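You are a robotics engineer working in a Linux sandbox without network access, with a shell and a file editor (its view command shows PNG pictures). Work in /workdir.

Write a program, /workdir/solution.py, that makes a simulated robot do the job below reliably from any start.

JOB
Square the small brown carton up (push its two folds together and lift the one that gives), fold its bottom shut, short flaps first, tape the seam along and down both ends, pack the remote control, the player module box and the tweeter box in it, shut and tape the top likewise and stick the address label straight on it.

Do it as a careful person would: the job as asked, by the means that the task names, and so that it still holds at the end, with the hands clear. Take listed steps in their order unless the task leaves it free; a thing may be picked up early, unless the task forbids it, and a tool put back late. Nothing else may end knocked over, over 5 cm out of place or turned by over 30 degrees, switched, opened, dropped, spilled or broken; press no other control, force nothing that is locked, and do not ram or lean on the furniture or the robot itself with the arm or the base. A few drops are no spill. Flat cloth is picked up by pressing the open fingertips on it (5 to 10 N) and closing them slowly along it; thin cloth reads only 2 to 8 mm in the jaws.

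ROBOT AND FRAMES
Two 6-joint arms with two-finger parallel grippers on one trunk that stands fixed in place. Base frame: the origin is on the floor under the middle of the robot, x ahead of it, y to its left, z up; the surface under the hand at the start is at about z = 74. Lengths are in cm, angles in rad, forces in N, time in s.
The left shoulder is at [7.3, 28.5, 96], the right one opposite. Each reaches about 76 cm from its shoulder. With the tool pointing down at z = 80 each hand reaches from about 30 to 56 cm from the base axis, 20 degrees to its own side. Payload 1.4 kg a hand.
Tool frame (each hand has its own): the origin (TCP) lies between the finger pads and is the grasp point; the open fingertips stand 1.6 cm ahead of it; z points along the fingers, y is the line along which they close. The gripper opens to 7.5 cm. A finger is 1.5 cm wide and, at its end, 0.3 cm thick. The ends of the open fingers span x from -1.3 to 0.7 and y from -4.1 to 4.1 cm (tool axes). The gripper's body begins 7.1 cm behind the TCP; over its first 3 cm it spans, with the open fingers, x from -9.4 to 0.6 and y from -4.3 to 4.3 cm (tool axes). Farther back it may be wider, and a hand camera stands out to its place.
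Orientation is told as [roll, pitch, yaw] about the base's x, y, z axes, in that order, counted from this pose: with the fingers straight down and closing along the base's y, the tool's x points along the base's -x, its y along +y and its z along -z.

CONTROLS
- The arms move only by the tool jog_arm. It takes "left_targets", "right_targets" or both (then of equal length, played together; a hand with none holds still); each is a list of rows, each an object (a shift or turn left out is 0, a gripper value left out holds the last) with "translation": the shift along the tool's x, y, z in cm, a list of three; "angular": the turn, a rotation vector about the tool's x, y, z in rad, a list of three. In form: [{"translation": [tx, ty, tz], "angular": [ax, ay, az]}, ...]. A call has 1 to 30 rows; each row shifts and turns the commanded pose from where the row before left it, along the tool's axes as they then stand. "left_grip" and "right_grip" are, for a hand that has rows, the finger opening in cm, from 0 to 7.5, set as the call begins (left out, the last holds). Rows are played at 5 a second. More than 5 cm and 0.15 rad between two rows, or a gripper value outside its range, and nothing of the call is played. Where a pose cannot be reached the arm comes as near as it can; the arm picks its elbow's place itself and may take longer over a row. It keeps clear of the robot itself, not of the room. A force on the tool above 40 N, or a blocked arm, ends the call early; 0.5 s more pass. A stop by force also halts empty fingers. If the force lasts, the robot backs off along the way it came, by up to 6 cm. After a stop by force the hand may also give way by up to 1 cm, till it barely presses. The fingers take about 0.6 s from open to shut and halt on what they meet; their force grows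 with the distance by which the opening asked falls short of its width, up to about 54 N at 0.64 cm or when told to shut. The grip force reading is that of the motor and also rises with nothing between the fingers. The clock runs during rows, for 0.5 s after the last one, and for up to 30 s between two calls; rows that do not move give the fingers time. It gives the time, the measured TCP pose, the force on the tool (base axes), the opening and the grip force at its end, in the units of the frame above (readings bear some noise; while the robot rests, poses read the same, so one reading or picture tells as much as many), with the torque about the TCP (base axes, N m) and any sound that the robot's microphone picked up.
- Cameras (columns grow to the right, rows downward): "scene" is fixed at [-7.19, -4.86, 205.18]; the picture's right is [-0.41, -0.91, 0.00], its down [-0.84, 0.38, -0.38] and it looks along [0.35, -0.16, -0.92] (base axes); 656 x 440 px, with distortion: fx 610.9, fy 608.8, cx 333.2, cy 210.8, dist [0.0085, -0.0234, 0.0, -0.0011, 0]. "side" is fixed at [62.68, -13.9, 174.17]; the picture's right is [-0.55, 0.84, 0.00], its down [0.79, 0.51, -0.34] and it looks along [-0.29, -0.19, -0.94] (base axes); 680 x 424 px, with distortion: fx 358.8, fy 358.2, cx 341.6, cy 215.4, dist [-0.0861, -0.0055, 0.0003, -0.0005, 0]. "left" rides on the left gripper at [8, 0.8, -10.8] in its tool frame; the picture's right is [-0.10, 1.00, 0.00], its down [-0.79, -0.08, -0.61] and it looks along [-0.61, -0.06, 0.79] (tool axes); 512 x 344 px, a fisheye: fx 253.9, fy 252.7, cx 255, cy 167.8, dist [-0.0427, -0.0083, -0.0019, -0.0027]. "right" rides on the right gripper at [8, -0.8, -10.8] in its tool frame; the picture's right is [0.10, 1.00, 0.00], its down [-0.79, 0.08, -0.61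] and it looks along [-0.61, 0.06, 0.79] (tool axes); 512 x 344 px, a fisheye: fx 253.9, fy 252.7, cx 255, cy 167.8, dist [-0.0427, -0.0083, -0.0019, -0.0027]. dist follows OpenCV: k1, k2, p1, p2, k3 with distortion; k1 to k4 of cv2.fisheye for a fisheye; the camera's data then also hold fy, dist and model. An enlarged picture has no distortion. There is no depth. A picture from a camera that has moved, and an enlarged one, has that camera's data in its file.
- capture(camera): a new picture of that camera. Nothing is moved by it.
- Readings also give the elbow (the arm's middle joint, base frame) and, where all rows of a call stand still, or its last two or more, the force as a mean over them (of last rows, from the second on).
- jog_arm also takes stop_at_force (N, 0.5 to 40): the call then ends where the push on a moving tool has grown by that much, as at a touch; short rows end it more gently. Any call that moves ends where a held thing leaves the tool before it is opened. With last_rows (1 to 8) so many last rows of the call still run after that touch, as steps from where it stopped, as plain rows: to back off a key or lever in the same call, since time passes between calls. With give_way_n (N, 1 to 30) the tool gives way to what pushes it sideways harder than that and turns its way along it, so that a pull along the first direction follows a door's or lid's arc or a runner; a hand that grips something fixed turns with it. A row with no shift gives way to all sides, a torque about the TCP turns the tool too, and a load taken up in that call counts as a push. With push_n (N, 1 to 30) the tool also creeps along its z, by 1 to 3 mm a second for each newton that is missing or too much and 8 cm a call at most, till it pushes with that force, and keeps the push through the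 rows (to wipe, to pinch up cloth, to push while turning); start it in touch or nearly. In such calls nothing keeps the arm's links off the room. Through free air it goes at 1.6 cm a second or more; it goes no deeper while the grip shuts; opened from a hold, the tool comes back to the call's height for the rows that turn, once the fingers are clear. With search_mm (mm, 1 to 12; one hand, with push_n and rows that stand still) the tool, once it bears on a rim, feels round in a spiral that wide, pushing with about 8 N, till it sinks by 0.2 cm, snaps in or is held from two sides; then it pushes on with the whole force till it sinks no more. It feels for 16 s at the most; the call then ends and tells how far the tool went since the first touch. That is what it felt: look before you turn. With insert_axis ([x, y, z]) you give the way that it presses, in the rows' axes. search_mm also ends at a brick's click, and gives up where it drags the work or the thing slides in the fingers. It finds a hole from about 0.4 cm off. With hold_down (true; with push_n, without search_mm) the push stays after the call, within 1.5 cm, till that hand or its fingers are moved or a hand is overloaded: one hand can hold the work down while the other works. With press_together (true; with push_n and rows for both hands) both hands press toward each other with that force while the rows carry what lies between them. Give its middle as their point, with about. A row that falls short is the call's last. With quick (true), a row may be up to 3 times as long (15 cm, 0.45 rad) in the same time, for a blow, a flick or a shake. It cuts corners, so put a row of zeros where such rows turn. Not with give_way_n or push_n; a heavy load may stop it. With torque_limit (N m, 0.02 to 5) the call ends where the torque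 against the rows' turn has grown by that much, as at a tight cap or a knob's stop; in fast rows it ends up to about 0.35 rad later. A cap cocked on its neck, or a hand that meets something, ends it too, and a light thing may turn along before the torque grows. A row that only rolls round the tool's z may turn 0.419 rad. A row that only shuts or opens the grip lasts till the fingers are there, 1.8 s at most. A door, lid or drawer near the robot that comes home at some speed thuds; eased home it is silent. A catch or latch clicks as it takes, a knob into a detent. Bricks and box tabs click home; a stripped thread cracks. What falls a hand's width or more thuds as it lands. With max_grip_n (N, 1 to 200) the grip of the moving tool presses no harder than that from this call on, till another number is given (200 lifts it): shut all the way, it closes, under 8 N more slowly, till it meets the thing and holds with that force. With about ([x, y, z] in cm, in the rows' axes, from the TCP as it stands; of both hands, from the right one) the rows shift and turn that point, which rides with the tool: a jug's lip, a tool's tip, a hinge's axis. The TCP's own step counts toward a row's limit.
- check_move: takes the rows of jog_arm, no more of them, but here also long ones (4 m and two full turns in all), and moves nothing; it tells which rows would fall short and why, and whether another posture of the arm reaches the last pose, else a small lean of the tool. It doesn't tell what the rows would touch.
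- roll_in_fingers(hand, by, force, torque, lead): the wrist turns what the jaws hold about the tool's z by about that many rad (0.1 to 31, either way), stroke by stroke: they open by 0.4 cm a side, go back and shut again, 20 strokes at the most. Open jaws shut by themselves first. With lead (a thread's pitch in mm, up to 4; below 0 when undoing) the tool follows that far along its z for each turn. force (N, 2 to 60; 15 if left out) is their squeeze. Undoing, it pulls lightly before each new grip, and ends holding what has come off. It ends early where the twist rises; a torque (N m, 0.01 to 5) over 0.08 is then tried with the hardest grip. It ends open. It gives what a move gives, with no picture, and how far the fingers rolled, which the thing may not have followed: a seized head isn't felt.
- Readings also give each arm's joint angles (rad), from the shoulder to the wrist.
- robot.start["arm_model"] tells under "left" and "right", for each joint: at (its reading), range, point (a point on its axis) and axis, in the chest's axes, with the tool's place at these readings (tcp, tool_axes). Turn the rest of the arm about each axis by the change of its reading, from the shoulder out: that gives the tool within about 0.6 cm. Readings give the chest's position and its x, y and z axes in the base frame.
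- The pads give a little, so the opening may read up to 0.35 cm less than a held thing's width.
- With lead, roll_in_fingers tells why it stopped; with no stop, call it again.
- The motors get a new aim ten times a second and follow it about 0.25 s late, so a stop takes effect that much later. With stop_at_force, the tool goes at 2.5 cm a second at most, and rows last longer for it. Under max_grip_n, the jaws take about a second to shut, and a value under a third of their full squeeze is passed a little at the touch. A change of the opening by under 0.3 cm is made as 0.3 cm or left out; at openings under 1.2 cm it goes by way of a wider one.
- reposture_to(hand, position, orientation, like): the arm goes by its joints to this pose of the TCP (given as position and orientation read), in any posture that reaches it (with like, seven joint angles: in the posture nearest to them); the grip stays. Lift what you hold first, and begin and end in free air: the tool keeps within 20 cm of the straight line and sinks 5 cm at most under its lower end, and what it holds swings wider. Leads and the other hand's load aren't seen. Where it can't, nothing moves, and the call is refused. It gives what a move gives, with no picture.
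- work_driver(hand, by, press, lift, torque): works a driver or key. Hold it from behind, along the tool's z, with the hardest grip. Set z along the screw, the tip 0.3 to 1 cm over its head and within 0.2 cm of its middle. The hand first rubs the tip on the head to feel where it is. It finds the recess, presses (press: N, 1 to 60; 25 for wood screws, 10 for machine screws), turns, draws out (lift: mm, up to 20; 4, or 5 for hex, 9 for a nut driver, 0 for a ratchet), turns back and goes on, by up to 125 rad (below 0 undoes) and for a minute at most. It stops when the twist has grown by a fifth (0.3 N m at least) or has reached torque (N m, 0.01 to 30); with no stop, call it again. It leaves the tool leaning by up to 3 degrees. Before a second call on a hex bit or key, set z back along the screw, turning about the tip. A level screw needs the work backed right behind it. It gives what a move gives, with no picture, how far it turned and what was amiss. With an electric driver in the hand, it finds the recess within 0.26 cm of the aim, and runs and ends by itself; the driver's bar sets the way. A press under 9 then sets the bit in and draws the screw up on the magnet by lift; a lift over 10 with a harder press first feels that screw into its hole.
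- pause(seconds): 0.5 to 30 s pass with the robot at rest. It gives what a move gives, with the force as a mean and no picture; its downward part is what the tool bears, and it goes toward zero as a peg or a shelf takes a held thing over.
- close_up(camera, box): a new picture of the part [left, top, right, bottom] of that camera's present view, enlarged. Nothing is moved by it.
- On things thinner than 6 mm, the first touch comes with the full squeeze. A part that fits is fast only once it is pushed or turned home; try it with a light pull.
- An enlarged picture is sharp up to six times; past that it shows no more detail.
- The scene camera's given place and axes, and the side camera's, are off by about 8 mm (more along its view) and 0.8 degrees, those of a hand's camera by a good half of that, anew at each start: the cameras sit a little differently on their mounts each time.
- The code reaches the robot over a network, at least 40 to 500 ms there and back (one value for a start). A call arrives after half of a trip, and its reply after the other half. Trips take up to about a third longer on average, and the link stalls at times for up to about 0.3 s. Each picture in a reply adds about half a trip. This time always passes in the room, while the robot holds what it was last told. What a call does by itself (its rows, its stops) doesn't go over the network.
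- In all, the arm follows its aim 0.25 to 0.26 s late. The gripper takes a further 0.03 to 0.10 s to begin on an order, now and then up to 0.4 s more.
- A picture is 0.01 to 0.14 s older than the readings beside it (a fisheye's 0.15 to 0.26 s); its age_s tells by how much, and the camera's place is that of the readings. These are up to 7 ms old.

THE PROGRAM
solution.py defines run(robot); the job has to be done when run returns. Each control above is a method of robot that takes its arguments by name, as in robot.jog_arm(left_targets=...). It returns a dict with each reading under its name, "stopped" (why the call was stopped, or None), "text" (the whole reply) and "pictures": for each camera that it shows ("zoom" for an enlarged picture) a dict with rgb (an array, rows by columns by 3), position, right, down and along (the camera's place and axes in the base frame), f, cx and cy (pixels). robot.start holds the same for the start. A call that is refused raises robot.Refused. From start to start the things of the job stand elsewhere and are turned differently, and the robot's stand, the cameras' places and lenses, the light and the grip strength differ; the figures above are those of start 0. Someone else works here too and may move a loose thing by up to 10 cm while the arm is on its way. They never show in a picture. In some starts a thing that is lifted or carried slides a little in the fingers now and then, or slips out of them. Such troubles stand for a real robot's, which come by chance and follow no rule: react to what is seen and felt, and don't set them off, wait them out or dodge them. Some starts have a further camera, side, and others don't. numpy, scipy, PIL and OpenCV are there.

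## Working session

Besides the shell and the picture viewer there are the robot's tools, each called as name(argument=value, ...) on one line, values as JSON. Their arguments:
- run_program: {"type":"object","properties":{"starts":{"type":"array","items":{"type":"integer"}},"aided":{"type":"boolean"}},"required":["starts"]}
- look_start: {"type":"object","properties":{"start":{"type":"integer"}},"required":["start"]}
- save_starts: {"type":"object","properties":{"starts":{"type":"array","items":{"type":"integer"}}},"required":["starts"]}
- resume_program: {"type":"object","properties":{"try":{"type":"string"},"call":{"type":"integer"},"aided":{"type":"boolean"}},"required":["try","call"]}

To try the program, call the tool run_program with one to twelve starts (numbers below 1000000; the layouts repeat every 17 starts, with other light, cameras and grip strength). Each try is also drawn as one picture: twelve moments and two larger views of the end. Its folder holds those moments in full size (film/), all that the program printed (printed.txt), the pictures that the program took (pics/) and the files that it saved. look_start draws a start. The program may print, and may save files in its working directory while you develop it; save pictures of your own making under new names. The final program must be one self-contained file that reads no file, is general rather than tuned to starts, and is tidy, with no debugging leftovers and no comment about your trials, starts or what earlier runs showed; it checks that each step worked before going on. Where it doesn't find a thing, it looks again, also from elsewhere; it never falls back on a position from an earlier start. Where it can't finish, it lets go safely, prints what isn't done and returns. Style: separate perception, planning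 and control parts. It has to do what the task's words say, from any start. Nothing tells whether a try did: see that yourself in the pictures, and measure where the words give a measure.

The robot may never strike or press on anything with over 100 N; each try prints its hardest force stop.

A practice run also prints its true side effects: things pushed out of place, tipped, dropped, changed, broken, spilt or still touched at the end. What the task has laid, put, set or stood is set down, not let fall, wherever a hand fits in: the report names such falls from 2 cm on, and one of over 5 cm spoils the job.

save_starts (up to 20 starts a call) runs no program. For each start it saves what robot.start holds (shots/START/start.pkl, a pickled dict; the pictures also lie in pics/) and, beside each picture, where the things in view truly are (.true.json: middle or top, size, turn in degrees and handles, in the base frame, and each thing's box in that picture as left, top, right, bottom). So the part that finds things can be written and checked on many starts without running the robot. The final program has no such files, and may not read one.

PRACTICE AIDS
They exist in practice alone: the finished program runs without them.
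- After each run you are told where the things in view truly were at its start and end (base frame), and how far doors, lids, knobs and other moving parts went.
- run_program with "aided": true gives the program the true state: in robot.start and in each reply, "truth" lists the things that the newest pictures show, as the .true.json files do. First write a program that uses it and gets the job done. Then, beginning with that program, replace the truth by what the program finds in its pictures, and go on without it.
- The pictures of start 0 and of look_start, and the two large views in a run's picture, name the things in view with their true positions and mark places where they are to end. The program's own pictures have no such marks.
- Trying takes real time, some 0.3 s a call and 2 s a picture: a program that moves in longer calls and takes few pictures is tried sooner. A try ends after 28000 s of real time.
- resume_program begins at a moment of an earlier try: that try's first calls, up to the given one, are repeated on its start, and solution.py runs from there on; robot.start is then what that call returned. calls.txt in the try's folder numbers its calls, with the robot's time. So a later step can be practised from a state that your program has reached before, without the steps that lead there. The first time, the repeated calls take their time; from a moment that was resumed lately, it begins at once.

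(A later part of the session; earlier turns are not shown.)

```bash
cd /workdir && cat src/d3_places.py src/g1_survey.py src/g2_things.py src/g4_tape.py src/g5_pack.py src/h_run.py
```

```text
# =============================================================================
# Planning: where on the table to work
# =============================================================================

SHUT = (QUARTER,) * 4
OPEN = (0.,) * 4
ENOUGH = 2.2
LAID_DOWN = shift(y=3)
# The strokes that turn the carton end for end: the angle reached, and the walls that are pinched.
HALF_TURN = (.87, 0), (2.27, -1), (np.pi, -2)


def best_place(calibration, candidates, likings, plans, obstacles, enough=ENOUGH):
    """The candidate with the best sum of its liking and of the least room that the plans for it leave."""
    best = -np.inf, None, None
    for number in np.argsort(-likings)[:400]:
        room = enough
        for ways in plans(candidates[number]):
            if worth(room) + likings[number] <= best[0]:
                break
            room = min(room, choose(calibration, ways, obstacles)[1])
        if worth(room) + likings[number] > best[0]:
            best = worth(room) + likings[number], candidates[number], room
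    if best[1] is None or best[2] < -1.5:
        raise Trouble('there is no place with enough room')
    return best[1]


def work_zone(spot):
    """The part of the table that the carton and the hands need at the work spot."""
    return standing(spot @ shift(y=1), vec(33, 29, 20))


def squaring_zone(carton, goal):
    zone = standing(goal, vec(44, 10, 20))
    for foot in blend(carton.foot, goal, [.33, .67, 1]):
        zone += standing(foot, vec(35, 24.5, 20))
    return zone


def in_the_way(world, zone):
    return [name for name in GOODS if name in world.places and zone.gap(bulk(name, world.places[name]).rim_points()).min() < .1]


def work_spot(calibration, world):
    """Where both hands can turn, shut and tape the carton."""
    def plans(spot):
        upended = Carton(*planar(spot), upright=True, flaps=SHUT + OPEN)
        yield tipping(upended, spot @ LAID_DOWN)
        yield raising(upended.rolled().placed(spot @ LAID_DOWN), spot)
        for shut in (replace(upended, flaps=SHUT + SHUT), upended):
            yield taping(shut)
            yield creasing(shut.folded({NEAR: 0}))
            yield tucking(shut.folded(dict(enumerate(OPEN))))
            yield closing_far(shut.folded({FAR: 0}))
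            yield sliding(shut, spot @ turn(Z, .8), 0)

    x, y, yaw = grid(span(28, 44, 2), span(-24, 0, 2), np.radians(span(-105, -80, 5)))
    spots, obstacles = on_table(x, y, yaw), world.obstacles('carton', *GOODS)
    rims = apply(spots[:, None], ring(12.5, 13, vec()) + Z)
    inset = world.inset(rims).min(1)
    fits = (inset > 0) & (obstacles.gap(rims).min(1) > 1)
    likings = .2 * np.minimum(inset, 5) - .04 * abs(x - 39) - .02 * abs(y + 12) - 2 * abs(yaw + 1.62)
    likings = likings[fits] - [.3 * len(in_the_way(world, work_zone(spot))) for spot in spots[fits]]
    return best_place(calibration, spots[fits], likings, plans, obstacles)


def squaring_spot(calibration, world, spot):
    """Where the flat carton is to lie so that both its folds are in reach, and the work spot is near."""
    carton = world.carton

    def plans(goal):
        yield squeezing(carton.placed(goal))
        yield raising(replace(carton, shear=QUARTER).placed(goal @ shift(-WIDTH / 2)), spot)
        yield bending(replace(carton, shear=.6).placed(goal @ shift(-1.2)))

    along, across, yaw = grid(span(-8, 14, 2), span(-6, 8, 2), np.radians(span(-40, 10, 10)))
    goals, obstacles = spot @ turn(Z, yaw) @ shift(along, across), world.obstacles('carton', *GOODS)
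    rims = np.array([passing(carton.boxes().rim_points(), carton.foot, blend(carton.foot, goal, [1, .67, .33])) for goal in goals])
    fits = (world.inset(rims).min(1) > -3) & (obstacles.gap(rims).min(1) > 1)
    likings = -.04 * np.hypot(along - 7, across) - 1.2 * abs(yaw)
    likings = likings[fits] - [.3 * len(in_the_way(world, squaring_zone(carton, goal) + work_zone(spot))) for goal in goals[fits]]
    return best_place(calibration, goals[fits], likings, plans, obstacles)


def siding(calibration, world, name, zone, taker):
    """A hand that can move a thing out of a zone, and a place for it; with a taker, one for that hand to grasp it at."""
    place, size, obstacles = world.places[name], GOODS[name][0], world.obstacles(name)
    rooms = {hand: choose(calibration, carrying(hand, name, place, place), obstacles)[1] for hand in HANDS}
    hands = [hand for hand in HANDS if rooms[hand] >= min(max(rooms.values()), 1)]

    def plans(choice):
        if taker:
            yield grasping(choice[1], taker, name)
        yield carrying(choice[0], name, place, choice[1])

    step = 2 if taker else 3
    goals = on_table(*grid(span(21, 69, step), span(-54, 42, step), span(0, 2.6, .52)))
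    rims = apply(goals[:, None], patch(*size[:2])[::5] + Z)
    room = np.minimum(np.minimum((obstacles + TRUNK).gap(rims), world.inset(rims) + .5), zone.gap(rims) + 1.5).min(1)
    if taker:
        room[calibration.arm(taker).solve(goals[:, None] @ packing_grip(name, symmetries(name)))[1].max(1) < .5] = 0
    goals, room = goals[room > 2], room[room > 2]
    likings = np.concatenate([.5 * np.minimum(room, 5) - .01 * distance(place, goals)[0]
                              - .1 * abs(norm((origin(goals) - SHOULDER[hand])[:, :2]) - 40) for hand in hands])
    return best_place(calibration, list(product(hands, goals)), likings, plans, obstacles, min(max(rooms.values()), ENOUGH))


def gun_stand(calibration, world, zone):
    """Where the gun can lie, near its place, so that the hand can take it the way that taping needs."""
    place = world.places[GUN]

    def plans(goal):
        yield taking_gun(goal)
        yield shifting_gun(place, goal)

    x, y, yaw = grid(span(-8, 16, 4), span(-16, 4, 4), span(-2, 2, .25))
    goals = shift(x, y) @ place @ at(HUB) @ turn(Z, yaw) @ at(-HUB)
    rims, obstacles = passing(bulk(GUN, place).rim_points(), place, [goals]), world.obstacles(GUN)
    fits = np.minimum((obstacles + zone + TRUNK).gap(rims), world.inset(rims)).min(1) > 1
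    likings = -.04 * np.hypot(x, y) - .4 * abs(yaw) - .5 * (np.hypot(x, y) + abs(yaw) > 0)
    return best_place(calibration, goals[fits], likings[fits], plans, obstacles)


def label_hold(calibration, world):
    """Which hand is to take the label and how, and the half of the lid for it."""
    def plans(choice):
        yield peeling(world.places['label'], *choice[0])
        yield labelling(world.carton, *choice[0], choice[1])

    choices = list(product(product(HANDS, (-QUARTER, QUARTER), span(-.6, .6, .2)), (-1, 1)))
    likings = np.array([-3 * abs(skew) for (_, _, skew), _ in choices])
    return best_place(calibration, choices, likings, plans, world.obstacles('label'))


# =============================================================================
# The job: finding the things and calibrating the arms
# =============================================================================

def survey(work):
    world, eyes, arms, calibration = work.world, work.eyes, work.arms, work.calibration
    find_table(world, list(eyes.first.values()))
    world.carton = Carton(0, 0, 0, shear=FLAT).placed(world.table @ shift(52, 20))
    work.seek('carton', list(eyes.first.values()), first=True)
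    target, pictures = origin(world.carton.foot), []
    for hand in HANDS * 5:
        earlier = np.array([picture.joints[hand] for picture in pictures] + [arms.joints(hand)])

        def novelty(joints):
            return 2 * np.minimum(norm((joints[:, None] - earlier) * [1, 1, 1, 1.5, 1.5, .7]).min(1), 1.5)

        work.travel({hand: work.view(hand, target, 32, novelty)}, {hand: WIDE_OPEN})
        pictures += eyes.take(hand)
    around = work.look_around()
    for hand in HANDS:
        find_mount(calibration, [picture for picture in pictures + around if picture.camera == hand])
    if not calibrate(world, calibration, eyes.zoom(target, 26) + pictures):
        raise Trouble('the views of the carton do not agree')
    pictures = around + pictures[-4:]
    for picture in pictures:
        picture.place(calibration)
    find_table(world, pictures + list(eyes.first.values()))
    if 'leaflet' in world.places:
        recognise(world, 'leaflet', world.places['leaflet'], around, calibration)
    for name in (GUN, 'label', *BERTHS):
        work.seek(name, pictures, first=True)
    world.clutter, work.gun_home = find_clutter(world, pictures), world.places[GUN]


# =============================================================================
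# The job: taking things and putting them down
# =============================================================================

GOODS_GRIP, GUN_GRIP, LABEL_GRIP = 12, 200, 15


def load_of(name, foot, opening):
    """A thing as a load in jaws so far open. A box that has tumbled may be held by other faces than usual."""
    if name == GUN:
        return Load(name, foot, HANDLE_WIDTH, place_balls(GUN_LYING, GUN_BALLS), GUN_WEIGHT, apply(GUN_LYING, GUN_BALANCE))
    length, _, height = size = GOODS[name][0]
    width = size[np.argmin(abs(size - opening))]
    return Load(name, foot, width, np.array([[x, 0, height / 2, 2.4] for x in (2 - length / 2, 0, length / 2 - 2)]), .8)


def pick_up(work, hand, name, plan, busy=False):
    """Take a thing by a plan, whose stages are returned. If it slides in the fingers, it is taken anew."""
    arms, places = work.arms, work.world.places
    for _ in range(4):
        stages = work.approach(name, plan, busy=busy)
        expected, opening = places[name], arms.opening(hand)
        work.play(stages, lower=.5)
        work.glance(name)
        if distance(expected, places[name])[0] < 1.3 and arms.miss(hand)[2] < .8:
            held = inverse(arms.aims[hand].pose) @ expected
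            arms.loads[hand] = load_of(name, held, arms.shut(GUN_GRIP if name == GUN else GOODS_GRIP, hand))
            if arms.holds(hand):
                work.world.held.add(name)
                work.play(stages, lift=.4)
                if not has_slid(held, work.regard(hand).pose):
                    return stages
                put_down(work, hand, expected, busy)
                continue
            work.release(hand, places[name], opening)
        work.play(stages, ready=1)
        work.look(name, stay=busy)
    raise Trouble(f'the {name} cannot be picked up')


def has_slid(before, now):
    apart, turned = distance(inverse(before), inverse(now))
    return apart > 1.3 or turned > .15


def put_down(work, hand, place, busy=False):
    work.go_to(laying(hand, work.regard(hand), place), {hand: 0}, busy)
    stages = chosen(laying(hand, work.regard(hand), place), {hand: 0})
    work.play(stages, set_down=.4)
    work.release(hand, place, work.arms.opening(hand) + 2.4)
    work.play(stages, leave=.7)


def set_aside(work, name, zone=Boxes(), taker=None):
    hand, goal = siding(work.calibration, work.world, name, zone, taker)
    stages = pick_up(work, hand, name, lambda place: carrying(hand, name, place, goal))
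    landing = stages['set_down'][hand][-1].pose @ work.arms.loads[hand].pose
    put_down(work, hand, goal @ turn(Z, np.pi * (distance(landing, goal)[1] > QUARTER)))


def let_go(work):
    """Draw the hands back from whatever they touch, and put back what they still hold. A label has to stay in the hand."""
    arms = work.arms
    for hand in HANDS:
        pose = arms.pose(hand)
        if hand in arms.loads and not arms.holds(hand):
            work.release(hand, on_table(*planar(pose @ arms.loads[hand].pose)), 2.5)
        arms.move({hand: [pose]}, .5)
        if hand not in arms.loads and .1 < arms.opening(hand) < 1:
            arms.grip({hand: 2.5})
    for hand in HANDS:
        work.play(work.plan(backing_off(hand, arms.pose(hand), arms.opening(hand))), leave=.5)
        arms.trim(hand)
    for hand, load in list(arms.loads.items()):
        if load.name != 'label':
            put_down(work, hand, work.world.places[load.name])


# =============================================================================
# The job: shutting and taping
# =============================================================================

# How the upper flaps come to rest when they are let go, after each step of shutting them.
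RESTING_FLAPS = OPEN, (0., 1.1, 0., 1.1), (.5, 1.47, 0., 1.47), (.85, 1.53, .85, 1.53), SHUT


def tuck(work):
    """Fold the short flaps in, and the near flap far enough over them to keep them down."""
    arms, world = work.arms, work.world
    short = work.approach('carton', tucking)
    work.play(short, lower=.4)
    arms.push(short['fold'], 4.5)
    work.play(short, ease=.4)
    arms.move({RIGHT: short['leave'][RIGHT]}, .6)
    world.carton = replace(world.carton, shear=QUARTER)
    work.check_flaps({LEFT_END: 1.8, RIGHT_END: 1.08})
    holder = work.plan(holding(world.carton))
    arms.move(holder['ready'], grips={RIGHT: WIDE_OPEN})
    work.play(holder, fold=.35)
    arms.move({LEFT: short['leave'][LEFT]}, .6)
    world.carton = world.carton.folded({LEFT_END: 1.6, RIGHT_END: 1.6})
    near = work.approach('carton', creasing, busy=True)
    work.play(near, reach=.5)
    pinch_flaps(work, CREASE_GRIP, LEFT)
    work.play(near, start=.6)
    work.play(holder, leave=.6)
    work.play(near, finish=.6, back=.6)
    arms.grip({LEFT: 2.5})
    work.play(near, leave=.6)
    work.check_flaps({NEAR: .52, LEFT_END: 1.47, RIGHT_END: 1.47})


def shut(work):
    """Fold the long flaps flat. The left hand stays on them; the stages of its plan are returned."""
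    arms, world, far = work.arms, work.world, None
    if world.carton.flaps[FAR] < NEARLY_SHUT:
        far = work.approach('carton', closing_far)
        work.play(far, touch=.4)
        arms.push(far['fold'], 5)
        arms.move({LEFT: far['leave'][LEFT]})
        world.carton = world.carton.folded({FAR: QUARTER})
    lid = work.approach('carton', pressing, busy=bool(far))
    work.play(lid, lower=.5)
    if world.carton.flaps[NEAR] < NEARLY_SHUT:
        arms.push(lid['fold'], 4.5)
    work.play(lid, press=.5)
    if far:
        arms.move({RIGHT: far['leave'][RIGHT]}, .7)
    work.check_flaps(dict(enumerate(SHUT)))
    return lid


def shift_gun(work, goal):
    """Slide the gun to a place, if it is not there yet."""
    arms, places = work.arms, work.world.places
    for _ in range(4):
        apart, turned = distance(places[GUN], goal)
        if apart < 2 and turned < .15:
            return
        stages = work.approach(GUN, partial(shifting_gun, goal=goal))
        work.play(stages, lower=.4)
        arms.shut(30, RIGHT)
        arms.move({RIGHT: [raised(aim.pose, arms.miss(RIGHT)[2]) for aim in stages['slide'][RIGHT]]}, .4)
        arms.grip({RIGHT: 5})
        work.play(stages, leave=.7)
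        places[GUN] = goal
        work.look(GUN)
    raise Trouble('the tape gun cannot be shifted')


def ready_gun(work):
    """See to it that the gun lies so that it can be taken for taping."""
    work.look(GUN)
    if work.room(taking_gun(work.world.places[GUN]), GUN) < .8:
        shift_gun(work, gun_stand(work.calibration, work.world, work_zone(work.spot)))


def lay_strip(work, lid):
    """Tape up the right end wall and along the seam past its middle. The left hand holds the lid until the tape does."""
    arms, world = work.arms, work.world
    pick_up(work, RIGHT, GUN, taking_gun, busy=True)
    work.approach('carton', partial(taping, held=arms.loads[RIGHT].pose), busy=True)
    strip = work.plan(taping(world.carton, work.regard(RIGHT).pose))
    work.play(strip, ready=.5)
    arms.move({**strip['touch'], LEFT: lid['press'][LEFT] + lid['brace'][LEFT]}, .3)
    arms.move({**strip['climb'], LEFT: lid['brace'][LEFT] + lid['press'][LEFT]}, .25)
    work.play(strip, press=.3)
    work.play(lid, leave=.6)
    work.play(strip, roll=.25, cut=.5)
    put_down(work, RIGHT, world.places[GUN])


def is_taped(work):
    world = work.world
    if min(world.carton.flaps[:4:2]) < NEARLY_SHUT:
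        return False
    world.carton = world.carton.folded(dict(enumerate(SHUT)))
    pictures = work.peer(apply(world.carton.top, 7 * X), rotate(world.carton.foot, X + Z))
    work.sight('carton', pictures)
    return shows_tape(world.carton, pictures)


def seal(work):
    """Shut the upper mouth, from whatever state it is in, and tape the half of the seam that is on the right."""
    world = work.world
    for _ in range(4):
        work.foresee(world.carton, *(world.carton.folded(dict(enumerate(flaps))) for flaps in RESTING_FLAPS))
        world.carton = read_flaps(world, work.judge())
        if is_taped(work):
            return
        if max(world.carton.flaps[:4]) < .3 and min(world.carton.flaps[4:]) < NEARLY_SHUT:
            true_up(work)
        else:
            centre(work)
        ready_gun(work)
        if world.carton.flaps[NEAR] < .3:
            tuck(work)
        lay_strip(work, shut(work))
    raise Trouble('the tape does not stick all along')


# =============================================================================
# The job: packing and labelling
# =============================================================================

def is_packed(work, name):
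    pictures = work.peer(origin(work.world.carton.middle), Z)
    work.sight('carton', pictures)
    return shows_packed(work.world.carton, name, pictures)


def pack(work, name):
    arms, world = work.arms, work.world
    world.carton = read_flaps(world, work.judge())
    if not work.glance(name) and is_packed(work, name):
        del world.places[name]
        return
    centre(work)
    work.look(name)
    stows = {hand: work.room(stowing(world.carton, hand, name), 'carton') for hand in HANDS}
    grasps = {hand: work.room(grasping(world.places[name], hand, name), name) for hand in HANDS}
    hand = max(HANDS, key=lambda hand: (min(stows[hand], .5), grasps[hand]))
    if grasps[hand] < .3:
        set_aside(work, name, taker=hand)
    pick_up(work, hand, name, partial(grasping, hand=hand, name=name))
    held = arms.loads[hand].pose
    stages = work.approach('carton', partial(stowing, hand=hand, name=name))
    if has_slid(held, work.regard(hand).pose):
        raise Trouble(f'the {name} slides in the fingers')
    work.play(stages, lower=.35)
    if not arms.holds(hand) or arms.miss(hand)[2] > 3.5:
        raise Trouble(f'the {name} does not go into the carton')
    work.release(hand, world.carton.foot, arms.opening(hand) + .9)
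    work.play(stages, leave=.5)
    if not is_packed(work, name):
        raise Trouble(f'the {name} does not show in the carton')
    del world.places[name]


def stick_label(work):
    arms, world = work.arms, work.world
    centre(work)
    (hand, roll, skew), half = label_hold(work.calibration, world)
    stages = work.approach('label', partial(peeling, hand=hand, roll=roll, skew=skew))
    work.play(stages, reach=.4)
    arms.shut(LABEL_GRIP, hand)
    work.play(stages, peel=.3)
    shape = np.array([[x, y, -.5, 1.8] for x in (-1.5, 1, 3.5) for y in (-1.5, 1.5)])
    arms.loads[hand] = Load('label', inverse(label_grip(0, roll, skew)), 0, shape)
    stages = work.approach('carton', partial(labelling, hand=hand, roll=roll, skew=skew, half=half))
    work.play(stages, lay=.3, press=.4)
    work.release(hand, world.places['label'], .8)
    work.play(stages, free=.4, leave=.7)
    ways = smoothing(label_seat(world.carton, hand, half), OTHER[hand])
    numbers = choose(work.calibration, ways, world.obstacles('carton'))[0]
    work.go_to(ways, numbers)
    for stage in chosen(ways, numbers).values():
        arms.move(stage, .5)


# =============================================================================
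# The job: its steps in their order
# =============================================================================

def return_gun(work):
    work.look(GUN)
    shift_gun(work, work.gun_home)


def stand_clear(work):
    work.look_around(dict.fromkeys(HANDS, origin(work.world.carton.top)))


STEPS = (('find the things', survey),
         ('make room', make_room),
         ('square the carton up', square_up),
         ('stand it bottom up', stand_up),
         ('shut the bottom and tape it from one end', seal),
         ('turn it end for end', turn_about),
         ('tape the bottom from the other end', seal),
         ('stand it on its bottom', stand_up),
         *((f'pack the {name}', partial(pack, name=name)) for name in BERTHS),
         ('shut the top and tape it from one end', seal),
         ('turn it end for end', turn_about),
         ('tape the top from the other end', seal),
         ('put the tape gun back', return_gun),
         ('stick the label on', stick_label),
         ('take the hands clear', stand_clear))
ATTEMPTS = 7


def persist(work, step):
    """Do a step; after trouble, let go and take it up again. Returns the last trouble if it cannot be done."""
    for _ in range(ATTEMPTS):
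        try:
            if work.outcomes:
                work.judge()
            step(work)
            return None
        except Trouble as trouble:
            last = trouble
        for _ in range(3):
            with suppress(Trouble):
                let_go(work)
                break
    return last


def run(robot):
    work = Work(robot)
    for number, (_, step) in enumerate(STEPS):
        if trouble := persist(work, step):
            print(f'Stopped because {trouble}. Not done: ' + '; '.join(what for what, _ in STEPS[number:]) + '.')
            return
```

```bash
cd /workdir && cat src/c5_things.py src/c4_eyes.py; cat dev/harness.py; cat dev/logs.sh dev/dry.sh dev/all.sh; ls runs | tail -12
```

```text
# =============================================================================
# Perception: recognising the things
# =============================================================================

def gun_shape(pose):
    """The red parts of the gun: its hub and its handle."""
    hub = Boxes(pose @ at(HUB) @ turn(Z, np.arange(6) * np.pi / 6), [[2 * HUB_RADIUS, 1.9, .1]] * 6)
    return hub + Boxes(pose @ shift(-8.95, HANDLE_Y, -.55), [12.9, HANDLE_WIDTH, 2.8])


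# For each thing: its pattern, its colour, and its boxes of that colour as a function of its place.
LOOKS = {'leaflet': (LEAFLET_PATTERN, 'white', lambda foot: standing(foot @ turn(X, -LEAFLET_LEAN), LEAFLET)),
         GUN: (GUN_PATTERN, 'red', lambda foot: gun_shape(foot @ GUN_LYING)),
         'label': (LABEL_PATTERN, 'white', lambda foot: standing(foot @ shift(z=LABEL_Z), LABEL)),
         **{name: (goods_pattern(name), colour, partial(standing, size=size)) for name, (size, colour) in GOODS.items()}}
ALL_YAWS = np.arange(48) * np.pi / 24


def find_table(world, pictures):
    """Find the table with the walls along it, and roughly the leaflet that stands at its back."""
    world.table, world.depth = Overview(pictures).table()
    along, deep, _ = np.moveaxis(apply(inverse(world.table), MAP), -1, 0)
    place, score = Overview(pictures).match(LEAFLET_PATTERN, heading(world.table) + span(-.25, .25, .05),
                                            (deep > 25) & (deep < 56) & (along > 20))
    if score > .15:
        world.places['leaflet'] = on_table(*place)
        world.table, world.depth = Overview(pictures, bulk('leaflet', world.places['leaflet'])).table()


def find_clutter(world, pictures):
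    """Boxes over whatever else lies on the table."""
    obstacles = world.obstacles()
    odd = (Overview(pictures, obstacles).evidence('brown', 1) < -.4) & (world.inset(MAP) > 4) & ((obstacles + TRUNK).gap(MAP) > 8)
    cells = [(MAP[rows, columns][0, 0], MAP[rows, columns][-1, -1])
             for rows, columns in ndimage.find_objects(ndimage.label(ndimage.binary_opening(odd, np.ones((2, 2))))[0])]
    return Boxes([at((low + high) / 2 + 2 * Z) for low, high in cells], [high - low + [2, 2, 4] for low, high in cells])


def search(world, name, pictures):
    """Where on the table a thing is likeliest, or None."""
    obstacles = world.obstacles(name)
    free = (world.inset(MAP) > 1) & (obstacles.gap(MAP + Z) > 1)
    if name != 'carton':
        pattern, yaws = LOOKS[name][0], ALL_YAWS
    elif world.carton.shear < .2:
        pattern, yaws = FLAT_PATTERN, heading(world.table) + span(-1.2, 1.2, .05)
    else:
        height = round(world.carton.height)
        pattern = [('card', height, patch(LENGTH, WIDTH), 1), ('card', height, rim(LENGTH + 8, WIDTH + 12), -.5)]
        yaws = world.carton.yaw + span(-.4, .4, .2)
    place, score = Overview(pictures, obstacles).match(pattern, yaws, free)
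    return on_table(*place) if score > .2 else None


def recognise(world, name, guess, pictures, calibration, doubt=1.3):
    """Fit a thing's outline near a guessed place, and note where it is. Tells whether it was there."""
    if name == 'carton':
        carton, estimate = fit_carton(world, world.carton.placed(guess), pictures, calibration, doubt)
        if estimate.support > .4:
            world.carton, calibration.errors = carton, estimate.errors
        return estimate.support > .4
    _, colour, shape = LOOKS[name]
    estimate = fit(Model(lambda *place: shape(on_table(*place)), colour), pictures,
                   Estimate.guess(calibration, planar(guess), [doubt, doubt, doubt / 9]), world.obstacles(name))
    if estimate.support > .35:
        world.places[name], calibration.errors = on_table(*estimate.values), estimate.errors
    return estimate.support > .35


def fit_carton(world, carton, pictures, calibration, doubt=1.3):
    """The carton as the pictures show it, near what is expected, and the estimate of its place, shear and flaps."""
    def varied(x, y, yaw, shear, *flaps):
        return replace(carton, x=x, y=y, yaw=yaw, shear=shear, flaps=flaps)

    flat = carton.shear < .1
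    doubts = [doubt, doubt, doubt / 14, .005 if flat else .02 if max(carton.flaps) > 1.4 else .1]
    doubts += [.003 if flat else .015 + .12 * abs(np.sin(2 * angle)) for angle in carton.flaps]
    prior = Estimate.guess(calibration, [*planar(carton.foot), carton.shear, *carton.flaps], doubts)
    estimate = fit(Model(lambda *values: varied(*values).boxes(), 'card', 0 if flat else .3), pictures, prior, world.obstacles('carton'))
    return varied(*estimate.values), estimate


def read_flaps(world, pictures):
    """The carton with its upper flaps at the angles that the pictures bear out best; if in doubt, the expected ones."""
    carton, obstacles, angles = world.carton, world.obstacles('carton'), QUARTER - span(0, 1.9, .1)

    def evidence(boxes):
        outlines = [Outline(picture, Model(None, 'card', 1.), boxes, obstacles) for picture in pictures]
        return sum(((strengths * np.exp(-offsets ** 2 / 12)).max(1) - .25).sum()
                   for offsets, strengths in (outline.edges(6) for outline in outlines if len(outline.pixels) > 4))

    for flap in (NEAR, FAR, RIGHT_END, LEFT_END):
        trials = np.r_[carton.flaps[flap], angles]
        scores = [evidence(carton.folded({flap: angle}).boxes()) for angle in trials] - 2 * (trials != trials[0])
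        carton = carton.folded({flap: trials[np.argmax(scores - np.minimum(30 * abs(trials - trials[0]), 12))]})
    return carton


def shows_tape(carton, pictures):
    """Whether tape runs up the right end wall and along the seam past its middle. It is redder than the card beside it."""
    wall = carton.top @ shift(LENGTH / 2 + CARD) @ turn(Y, QUARTER)

    def contrast(picture, spot):
        strips = [apply(spot, vec(*grid([-.5, 0, .5], np.outer([-1, 1], aside).ravel()), .1)) for aside in ([.7, 1.3], [3.4, 4])]
        shown = [picture.shows(points, carton.boxes()) for points in strips]
        if min(map(sum, shown)) < 6 or unit(apply(inverse(spot), origin(picture.pose)))[2] < .2:
            return 0
        middle, beside = (pick(picture.colours, picture.project(points[some])) @ [1, -2, 0] for points, some in zip(strips, shown))
        return np.median(middle) - np.median(beside)

    return min(max(contrast(picture, spot) for picture in pictures)
               for spot in [*wall @ shift([3.9, 1.6]), *carton.top @ shift([8.8, 5.9, 3, 0])]) > .055


def shows_packed(carton, name, pictures):
    """Whether a good part of a thing's colour shows inside the open carton."""
    points = apply(carton.foot, patch(LENGTH - 1, WIDTH - 1, 3 * Z))
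    return any(likeness(pick(picture.colours, picture.project(points[picture.shows(points, carton.boxes())])), GOODS[name][1]).sum() > 36
               for picture in pictures)


def calibrate(world, calibration, pictures):
    """Learn the errors of arms and cameras from many views of the flat carton. Tells whether enough of them agree."""
    model = Model(lambda x, y, yaw: Carton(x, y, yaw, shear=FLAT).boxes(), 'card')
    obstacles, agreeing = world.obstacles('carton'), []
    prior = estimate = Estimate.guess(calibration, planar(world.carton.foot), [2, 2, .1])
    for picture in pictures:
        better = fit(model, [picture], estimate, obstacles)
        if better.support > .4:
            estimate = better
            agreeing.append(picture)
    if any(sum(picture.camera == hand for picture in agreeing) < .7 * sum(picture.camera == hand for picture in pictures) for hand in HANDS):
        return False
    estimate = fit(model, agreeing, prior, obstacles, estimate.mean)
    calibration.errors = calibration.surveyed = estimate.errors
    calibration.certainty = leading(estimate.certainty, ERRORS)
    world.carton = Carton(*estimate.values, shear=FLAT)
    return True


def fit_held(name, held, picture, calibration):
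    """Where a thing has slid to between the jaws, as the pose of its foot in the tool's frame."""
    tool = Calibration(calibration.surveyed).arm(picture.camera).pose(picture.joints[picture.camera])
    _, colour, shape = LOOKS[name]

    def slid(x, z, angle):
        return shift(x, 0, z) @ turn(Y, angle) @ held

    picture.loads = {}
    near, far = (fit(Model(lambda *slip: shape(tool @ slid(*slip)), colour), [picture], Estimate.guess(calibration, np.zeros(3), doubt))
                 for doubt in ([.4, .4, .06], [2, 2.5, .2]))
    best = far if far.support > near.support + .15 else near
    return slid(*best.values) if best.support > .4 else held


# =============================================================================
# Perception: taking pictures, and what is known of the room
# =============================================================================

GAZE = unit(vec(-.41, 0, .91))


class Eyes:
    def __init__(self, robot, arms, calibration):
        self.robot, self.arms, self.calibration = robot, arms, calibration
        self.first = {camera: self._picture(camera, data) for camera, data in robot.start['pictures'].items()}
        self.fixed = [camera for camera in self.first if camera not in HANDS]

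    def take(self, *cameras):
        time.sleep(.25)
        return [self._picture(camera, self.robot.capture(camera=camera)['pictures'][camera]) for camera in cameras]

    def zoom(self, point, radius):
        """Enlarged pictures of what the fixed cameras see around a point."""
        pictures = []
        for camera in self.fixed:
            whole = self.first[camera]
            half = radius * whole.focal / norm(point - origin(whole.pose))
            box = np.clip(whole.project(point) + [-half, half], 0, whole.valid.shape[::-1]).astype(int)
            if np.min(box[1] - box[0]) >= 20:
                pictures.append(self._picture(camera, self.robot.close_up(camera=camera, box=box.ravel().tolist())['pictures']['zoom']))
        return pictures

    def watch(self, point, radius):
        """Pictures of a point from the hands' cameras that face it, and from the fixed ones."""
        facing = [hand for hand in HANDS if unit(apply(inverse(self.arms.pose(hand)), point) - Calibration.LENS) @ GAZE > .55]
        return self.take(*facing) + self.zoom(point, radius)

    def _picture(self, camera, data):
        return Picture(camera, data, self.arms, self.calibration)


class World:
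    """Where the things were last seen, and which of them are in a hand."""

    def __init__(self):
        self.table = self.depth = self.carton = None
        self.places, self.held, self.clutter = {}, set(), Boxes()

    def place(self, name):
        return self.carton.foot if name == 'carton' else self.places[name]

    def walls(self):
        return Boxes(self.table @ at([[-10, 0, 50], [0, self.depth + 10, 50]]), [[20, 400, 200], [400, 20, 200]])

    def inset(self, points):
        """How far points are from the table's edges, negative beyond them."""
        along, deep, _ = np.moveaxis(apply(inverse(self.table), points), -1, 0)
        return np.minimum(along, np.minimum(deep, self.depth - deep))

    def obstacles(self, *without):
        boxes = self.walls() + self.clutter
        if self.carton and 'carton' not in without:
            boxes += self.carton.boxes()
        for name, place in self.places.items():
            if name not in without and name not in self.held:
                boxes += bulk(name, place)
        return boxes
"""dev wrapper: logging, truth, checkpoints"""
import sys,pickle,time,os,traceback,builtins; sys.dont_write_bytecode=True
import sol; from sol import *
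np.set_printoptions(precision=1,suppress=True,linewidth=250)
D=np.radians; DEG=np.degrees
class G: tube_n=-99; n=0; truth={}; fresh={}; work=None; step=''; clock=0; keep=True; out=None; verbose=False
def log(*a):
    s=' '.join(f'{x:.2f}' if isinstance(x,(float,np.floating)) else str(x) for x in a)
    s=' '.join(s.replace('[ ','[').replace('[ ','[').replace(' ]',']').replace('. ',' ').replace('.]',']').split())
    builtins.print(f'{G.n} {s}',file=G.out or open('log.txt','a'))
def walls():
    F=G.fresh
    if 'C right wall' in F and 'C left wall' in F: G.truth.update(F); G.tube_n=G.n
class Proxy:
    def __init__(s,robot): s.r=robot; s.start=robot.start; s.Refused=robot.Refused; s.note(robot.start)
    def __getstate__(s): return {'r':None}
    def note(s,r):
        G.clock=r.get('clock',G.clock)
        if r.get('truth'): G.fresh={t['name'].replace('small brown carton','C').strip():t for t in r.get('truth',[])}; G.truth.update({k:t for k,t in G.fresh.items() if k not in('C right wall','C left wall')}); walls()
    def call(s,name,k):
        G.n+=1; r=getattr(s.r,name)(**k); s.note(r)
        extra=[l for l in r.get('text','').splitlines() if l.strip() and not l.startswith(('clock','left_','right_','chest','left joints','right joints','truth','truly','head pan','stops so far'))]
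        if extra and name not in('capture','close_up'): log('TEXT',' / '.join(extra).replace(' hand out of reach, approached as far as the arm can','').replace('; the commanded pose is now the measured one','')[:130])
        if name=='jog_arm':
            a=G.work.arms; pickle.dump((G.n,G.step,dict(a.commands),dict(a.aims),{k:v for k,v in r.items() if k not in('pictures','text','truth')},list(a.loads),[h for h in HANDS if h+'_targets' in k]),open('hist.pkl','ab')); pickle.dump((G.n,G.fresh),open('truth.pkl','ab'))
        return r
    def jog_arm(s,**k): return s.call('jog_arm',k)
    def capture(s,**k): return s.call('capture',k)
    def close_up(s,**k): return s.call('close_up',k)
    def check_move(s,**k): return s.call('check_move',k)
_pic=Eyes._picture
def _picture(self,camera,data):
    p=_pic(self,camera,data); p.n=G.n
    if G.keep:
        d=dict(data); d['rgb']=cv2.imencode('.png',data['rgb'])[1]
        pickle.dump(dict(n=G.n,step=G.step,camera=camera,data=d,readings={k:v for k,v in self.arms.readings.items() if k not in('pictures','text','truth')},loads=dict(p.loads),bent=p.joints,truth=dict(G.truth),fresh=list(G.fresh)),open('obs.pkl','ab'))
    return p
Eyes._picture=_picture
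TN={'tape gun':('red tape gun',0,2),'label':('address label',90,1),'remote control':('remote control',90,1),'player module box':('player module box',0,1),'tweeter box':('tweeter box',0,.5)}
def angles():
    nm=lambda k:''.join('K' if w=='back' else w[0].upper() if i==0 else w[0] for i,w in enumerate(k.split()[1:3]))
    return ' '.join(f"{nm(k)}{t['now']:.0f}" for k,t in sorted(G.fresh.items()) if 'now' in t and k.startswith('C ') and abs(t['now'])>2.5 and 'back wall' not in k and 'left wall' not in k and not('wall' in k and abs(t['now']-91)<2))
def tube(T=None):
    T=T or G.truth; c=lambda k:np.array(T['C '+k]['centre'])
    u=unit(c('right wall')-c('left wall')); w=-unit(np.array(T['C right wall']['axis'])); n=unit(np.cross(u,w)); P=at((c('right wall')+c('left wall'))/2); P[:3,:3]=np.column_stack([np.cross(w,n),w,n]); return P
def safe(default):
    def deco(f):
        def g(*a,**k):
            try: return f(*a,**k)
            except Exception as e: log('DEVERR',f.__name__,repr(e)[:60]); return default
        return g
    return deco
@safe(np.zeros(3))
def off(world,name,place=None):
    P=world.place(name) if place is None else place
    if name=='carton' and G.n-G.tube_n<4: T=tube(); c,a,per=origin(T),heading(T),1
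    elif name in TN and TN[name][0] in G.truth: t=G.truth[TN[name][0]]; c,a,per=np.array(t['centre']),D(t['yaw']+TN[name][1]),TN[name][2]
    else: return np.zeros(3)
    return np.r_[(origin(P)-c)[:2],DEG(wrap(heading(P)-a,per*np.pi))]
_rec=sol.recognise; _fc=sol.fit_carton
def _recognise(world,name,guess,pictures,cal,doubt=1.3):
    ok=_rec(world,name,guess,pictures,cal,doubt)
    if name!='carton':
        e=off(world,name) if ok else None
        if not ok or norm(e[:2])>.8 or abs(e[2])>5 or G.verbose: log('see',name[:5],e)
    return ok
def _fit_carton(world,carton,pictures,cal,doubt=1.3):
    c,e=_fc(world,carton,pictures,cal,doubt); o=off(world,'carton',c.foot)
    if G.keep: pickle.dump((G.n,G.step,[getattr(p,'n',0) for p in pictures],carton,doubt,world,cal,c,e.support,o),open('fits.pkl','ab'))
    if G.judging is not None: G.judging.append(round(float(e.support),2))
    elif e.support<.43 or norm(o[:2])>.7 or abs(o[2])>2.5 or G.verbose: log('fit',''.join(p.camera[:2] for p in pictures),e.support,o,f'sh{DEG(c.shear):.0f}',*([DEG(c.flaps[:4]).round()] if max(c.flaps[:4])>.1 else []))
    return c,e
sol.recognise=_recognise; sol.fit_carton=_fit_carton
@safe(None)
def report(name,hands=HANDS):
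    a=G.work.arms; R=attitude(G.work.world.carton.foot)
    if G.tube_n==G.n: T=tube(); s=[origin(T)-TABLE_Z*Z,f'y{DEG(heading(T)):.0f} r{DEG(np.arctan2(-T[2,1],T[2,2])):.0f}']
    else: s=[]
    log(name,*s,angles(),*[x for h in hands for x in (h[0],rotate(inverse(R),apply(a.pose(h),TIP)-apply(a.aims[h].pose,TIP)))])
class Stage(dict): pass
_chosen=sol.chosen; _move=Arms.move
def chosen_(ways,numbers):
    out={}
    for name,st in _chosen(ways,numbers).items():
        out[name]=st
        for aims in st.values():
            for a in aims: a.name=name
    return out
def move_(self,ways,*a,**k):
    name=getattr(next(iter(ways.values()))[-1],'name','') if 'grips' not in k else 'grip'
    n=max(map(len,ways.values()))
    if G.pushing: name='push%.1f'%norm(list(ways.values())[-1][-1].wrench[:3])
    if n>1 and G.step+'.'+name in G.split:
        for i in range(n-1): _move(self,{h:w[min(i,len(w)-1):][:1] for h,w in ways.items()},*a,**k); report(' .',ways)
        ways={h:w[-1:] for h,w in ways.items()}
    try: return _move(self,ways,*a,**k)
    finally:
        if name and (name in G.show or 'all' in G.show or G.step in G.show): report(name,ways)
        if getattr(G,'abort',0) and not getattr(G,'dry',0) and G.tube_n==G.n and G.step.startswith('seal') and name in('press','fold','roll','climb','ease','finish'):
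            o=off(G.work.world,'carton')
            if norm(o[:2])>5 or abs(o[2])>20: raise RuntimeError('dev abort')
        if name and (name in G.snap or G.step+'.'+name in G.snap): G.work.watch('carton')
sol.chosen=chosen_; Arms.move=move_; G.show=G.snap=G.split=()
_push=Arms.push
def push_(self,ways,force):
    G.pushing=True
    try: return _push(self,ways,force)
    finally: G.pushing=False
Arms.push=push_; G.pushing=False
def mark(name):
    w=G.work; r=w.arms.readings; w.arms.readings={k:v for k,v in r.items() if k!='pictures'}
    pickle.dump((G.n,w,G.truth),open(f'state_{name}.pkl','wb')); log(f'== {name} t={G.clock:.0f} cpu={time.process_time():.0f}')
def begin(robot,frm=None):
    p=Proxy(robot)
    if frm:
        G.n,w,t=pickle.load(open(f'/workdir/runs/{frm[0]}/state_{frm[1]}.pkl','rb')); G.truth={**t,**G.truth}; w.arms.robot=w.eyes.robot=p
        w.calibration.__dict__.setdefault('surveyed',w.calibration.errors); w.__dict__.setdefault('gun_home',w.world.places[GUN]); w.__dict__.setdefault('outcomes',[])
        if getattr(G,'dry',0): robot.T=dict(w.arms.commands); robot.r.update(w.arms.readings); robot.r.pop('truth',0); robot.r['text']=''
    else: w=Work(p)
    G.work=w; G.robot=p; return w
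NAMES='survey room square up1 seal1 about1 seal2 up2 pack1 pack2 pack3 seal3 about2 seal4 gun label clear'.split()
def steps(a='survey',b='clear'): return [(n,f) for n,(_,f) in list(zip(NAMES,sol.STEPS))[NAMES.index(a):NAMES.index(b)+1]]
def where(e): return ' '.join(f'{f.name}:{f.lineno}' for f in [f for f in traceback.extract_tb(e.__traceback__) if 'harness' not in f.filename][-6:])
def go(robot,steps,frm=None):
    try:
        w=begin(robot,frm)
        for name,f in steps:
            G.step=name; mark(name)
            if name=='survey': f=sol.survey
            def g(w):
                try: f(w)
                except Trouble as e:
                    log('TROUBLE',str(e)[:18 if 'stopped' in str(e) else 60],where(e).split(' play')[0]); G.troubles+=1
                    if G.troubles>G.patience: raise RuntimeError('dev patience')
                    raise
            if persist(w,g): raise RuntimeError('gave up')
            if not getattr(G,'dry',0) and name not in('survey','room','clear','gun'): report('done',())
        mark('end')
    except Exception as e:
        log('FAIL',type(e).__name__,str(e)[:150],where(e))
        mark('fail')
G.troubles=0; G.patience=3
_fh=sol.fit_held
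def _fit_held(name,held,p,cal):
    r=_fh(name,held,p,cal); d=r@inverse(held); t=G.fresh.get(TN[name][0])
    e=origin(G.work.arms.pose(p.camera)@r@(GUN_LYING if name==GUN else shift(z=GOODS[name][0][2]/2)))-t['centre'] if t else np.zeros(3)
    if G.keep: pickle.dump((G.n,name,held,cal,r),open('held.pkl','ab'))
    if 'held' in G.show or norm(origin(d))>.7 or norm(rotation_vector(d))>.07 or norm(e)>.9: log('held',name[:4],origin(d)[::2],DEG(rotation_vector(d))[1].round(),e)
    return r
sol.fit_held=_fit_held
_shut0=Arms.shut
def shut_(self,force,*o):
    r=_shut0(self,force,*o)
    if 'width' in G.show: log('width',*[self.opening(h) for h in o],*[self.readings.get(h+'_grip_force') for h in o])
    return r
Arms.shut=shut_
G.judging=None; _judge=Work.judge
def judge_(self):
    G.judging=j=[]; k=len(self.outcomes) or 1
    try: return _judge(self)
    finally:
        G.judging=None; e=off(self.world,'carton')
        if j and (len(j)>k or j[0]<max(j)-.03 or max(j)<.47 or norm(e[:2])>.7 or abs(e[2])>2.5 or 'judge' in G.show): log('judge',*j,e)
Work.judge=judge_
from data import true_carton
np.set_printoptions(precision=1,suppress=True,linewidth=250)
_rf=sol.read_flaps
def rf_(world,pictures):
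    c=_rf(world,pictures)
    t=safe(c)(true_carton)(G.fresh,c.yaw) if G.n-G.tube_n<1 else c
    if 'flaps' in G.show or max(abs(np.minimum(c.flaps[:4],1.57)-np.minimum(t.flaps[:4],1.57)))>.25 or max(abs(np.subtract(c.flaps,world.carton.flaps)))>.25: log('flaps',DEG(c.flaps[:4]).round(),'true',DEG(t.flaps[:4]).round())
    return c
sol.read_flaps=rf_
def spy(name):
    f=getattr(sol,name)
    def g(*a):
        r=f(*a); pickle.dump((G.n,name,[x for x in a[:-1]],[p.n for p in a[-1]],[p.pose for p in a[-1]],G.work.calibration,r),open('checks.pkl','ab'))
        if name in G.show: log(name,r)
        return r
    setattr(sol,name,g)
spy('shows_tape'); spy('shows_packed')
_bp=sol.best_place; _choose=sol.choose
def choose_(cal,ways,o,others=None):
    r=_choose(cal,ways,o,others); G.room=r[1]; return r
sol.choose=choose_; _goto=Work.go_to
def goto_(self,ways,numbers,busy=False):
    r=_choose(self.calibration,ways,self.world.obstacles(G.thing),self.arms.balls(OTHER[next(iter(ways))]) if busy else None)[1]
    if r<G.tight: log('tight',G.step,G.thing[:5],list(next(iter(ways.values())).stages)[-2],r)
    return _goto(self,ways,numbers,busy)
Work.go_to=goto_; G.tight=.4; _appr=Work.approach
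def appr_(self,name,*a,**k): G.thing=name; return _appr(self,name,*a,**k)
Work.approach=appr_; _sid=sol.siding
def sid_(cal,w,name,*a):
    t=time.process_time(); h,g=_sid(cal,w,name,*a); log('siding',name[:4],h[0],origin(w.places[name])[:2].round(),origin(g)[:2].round(),'%.0fs'%(time.process_time()-t)); return h,g
sol.siding=sid_
#!/bin/bash
# logs of the latest run (or of run $1), optionally filtered by $2
cd /workdir/runs; r=${1:-$(ls | tail -1 | cut -c1-3)}
for d in ${r}_*; do echo "## $d"; egrep "${2:-.}" $d/log.txt | cut -c1-${W:-170} | tail -${N:-200}; done
#!/bin/bash
cd /workdir; python3 dev/build.py && python3 dev/fake.py ${@:-0} 2>&1 | egrep -v "^[0-9]+ (F |fit|see)" | tail -${N:-4} | cut -c1-200
#!/bin/bash
cd /workdir; python3 dev/build.py
(python3 dev/fake.py 0 1 2 3 4 5 6 7 > tmp/all_a.txt 2>&1 &  python3 dev/fake.py 8 9 10 11 12 13 14 15 16 > tmp/all_b.txt 2>&1; wait)
cat tmp/all_a.txt tmp/all_b.txt | egrep "${1:-FAIL|TROUB|^--|== end|Err|tight|siding}" | sed -E 's/^[0-9]+ //; s/tight //; s/carto //' | cut -c1-130 | uniq | tr '\n' ';' | sed 's/;--/\n/g'
060_start13
061_start16
061_start2
061_start4
061_start7
062_start13
063_start0
063_start1
063_start2
063_start3
063_start4
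063_start7
```

```bash
cd /workdir && cat dev/trace.py dev/hist.py; for s in 0 1 3 4; do echo "## $s"; egrep -A8 "== up1" runs/063_start$s/log.txt | cut -c1-150; done
```

```text
"""trace.py run a b: true carton and fingertips (in the frame of the carton's top at call a) after each move"""
import sys; sys.path.insert(0,'/workdir/dev')
from data import *
run,a,b=sys.argv[1],int(sys.argv[2]),int(sys.argv[3])
fits=[f for f in stream(f'/workdir/runs/{run}/fits.pkl')]; f=([f for f in fits if f[0]<=a] or fits[:1])[-1]; cal=f[6]; yaw=f[7].yaw
T=dict(stream(f'/workdir/runs/{run}/truth.pkl')); S={}; I=None; v=lambda x,p=1:'['+' '.join(f'{y:.{p}f}' for y in x)+']'; last=''
for n,step,cmd,aims,r,loads,hs in stream(f'/workdir/runs/{run}/hist.pkl'):
    S.update(T.get(n,{})); fresh='C right wall' in T.get(n,{}) and 'C left wall' in T[n]
    if n>b: break
    if n<a or 'C left wall' not in S or 'C right wall' not in S: continue
    c=true_carton(T[n] if fresh else S,yaw)
    if I is None: I=inverse(c.top if c.upright else c.foot); y0=c.yaw; print('carton',v([c.x,c.y,np.degrees(c.yaw)]))
    z=abs(np.array(S['C right wall']['axis'])[2]); tilt=np.degrees(np.arccos(min(z/norm(np.array(S['C right wall']['axis'])),1))) if c.upright else 0
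    s=f"{v(apply(I,origin(c.foot))[:2])} {np.degrees(c.yaw-y0):.0f} s{np.degrees(c.shear):.0f}{f' T{tilt:.0f}' if tilt>2 else ''} {v(np.degrees(c.flaps[:4]),0)}" if fresh else '?'
    print(n,getattr(aims[hs[-1]],'name','')[:5],s if s!=last else '"',*[h[0]+v(apply(I@cal.arm(h).pose(read_joints(r,h)-FLEX*deflection(h,read_joints(r,h),aims[h].wrench)),TIP))+(f'{norm(aims[h].wrench[:3]):.0f}N' if aims[h].wrench.any() else '') for h in hs]); last=s
"""hist.py run from to : poses of calls in the carton's frame"""
import sys; sys.path.insert(0,'/workdir/dev')
from data import *
np.set_printoptions(precision=1)
run,a,b=sys.argv[1],int(sys.argv[2]),int(sys.argv[3])
f=[x for x in glob.glob(f'/workdir/runs/{run}/state_*.pkl')]; w=pickle.load(open(max(f,key=os.path.getmtime),'rb'))[1]
for n,step,cmd,aims,r,loads,hs in stream(f'/workdir/runs/{run}/hist.pkl'):
    if a<=n<=b:
        for h in hs:
            A=w.calibration.arm(h); q=read_joints(r,h); P=A.pose(q); qc=solve_joints(h,cmd[h])[0]
            B=Arm(h,np.r_[np.zeros(6),-1,np.zeros(5)]).balls(qc,r[h+'_grip_width']); g=TRUNK.gap(B[:,:3])-B[:,3]; g[UPPER_ARM]=99; g2=ball_gaps(B[:HAND_BALLS],B[UPPER_ARM])
            print(n,h[0],getattr(aims[h],'name',''),'tip',apply(P,TIP),'z',P[:3,2],'y',P[:3,1],'qc',qc,'w',r[h+'_grip_width'],'F',np.array(r[h+'_ft_force']),f'trunk {g.min():.1f}@{g.argmin()} arm {g2.min():.1f}')
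## 0
157 == up1 t=178 cpu=20
173 done [42.1 -15.2 11.9] y-96 r90 Rw82
173 == seal1 t=204 cpu=21
302 TEXT heard: rip
303 TEXT heard: rip, rip, rip
305 TEXT heard: rip, rip
306 TEXT heard: snap
322 done [41.9 -16.1 11.9] y-97 r90 Kb90 Fb90 Lb90 Rb90
322 == about1 t=405 cpu=41
## 1
118 == up1 t=151 cpu=23
134 TEXT stopped in row 4 (left hand): the held thing left the tool; the commanded pose is now the measured one
134 judge 0.06 0.12 0.11 0.12 [9.6 -7.5 20.6]
134 TROUBLE a move was stopped (stopped in row 4 (left hand): the held thing left raise_up:2419 judge:2213 look_around:2162 travel:2143 follow:1954 _p
147 judge 0.05 0.15 0.03 0.09 0.02 0.19 0.14 0.62 [-0.1 0 0.3]
147 tight up1 carto settle -0.48
168 judge 0.12 0.09 0.14 0.08 0.51 0.07 [0 -0.1 -0.1]
168 done [48.8 -8.5 11.9] y-85 r90 Kb-13 Rw82
168 == seal1 t=220 cpu=29
## 3
117 == up1 t=207 cpu=21
137 judge 0.16 0.12 0.17 0.11 0.18 0.60 [0 0 0.2]
144 TROUBLE the jaws miss a flap stand_up:2436 raise_up:2415 pinch_flaps:2407
152 judge 0.15 0.61 [-0.1 0 0.3]
159 TROUBLE the jaws miss a flap stand_up:2436 raise_up:2415 pinch_flaps:2407
167 judge 0.18 0.60 [-0.2 0.1 0.4]
174 TROUBLE the jaws miss a flap stand_up:2436 raise_up:2415 pinch_flaps:2407
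182 judge 0.16 0.59 [0.1 -0 -0.3]
189 TROUBLE the jaws miss a flap stand_up:2436 raise_up:2415 pinch_flaps:2407
## 4
76 == up1 t=95 cpu=17
92 TEXT stopped in row 4 (left hand): the held thing left the tool; the commanded pose is now the measured one
92 judge 0.05 0.17 0.05 0.23 [-0.2 -4.5 24.9]
92 TROUBLE a move was stopped (stopped in row 4 (left hand): the held thing left raise_up:2419 judge:2213 look_around:2162 travel:2143 follow:1954 _pl
105 judge 0.11 0.11 0.11 0.13 0.17 0.09 0.20 0.17 [-8.1 -0.1 25.7]
118 judge 0.17 0.09 0.17 0.08 0.19 0.08 0.21 0.23 [-8.1 -0.1 25.7]
131 judge 0.17 0.08 0.17 0.09 0.19 0.08 0.22 0.19 [-8.1 -0.1 25.7]
144 judge 0.18 0.09 0.18 0.07 0.18 0.08 0.21 0.23 [-8.1 -0.1 25.7]
157 judge 0.19 0.08 0.18 0.08 0.20 0.08 0.23 0.23 [-8.1 -0.1 25.7]
```

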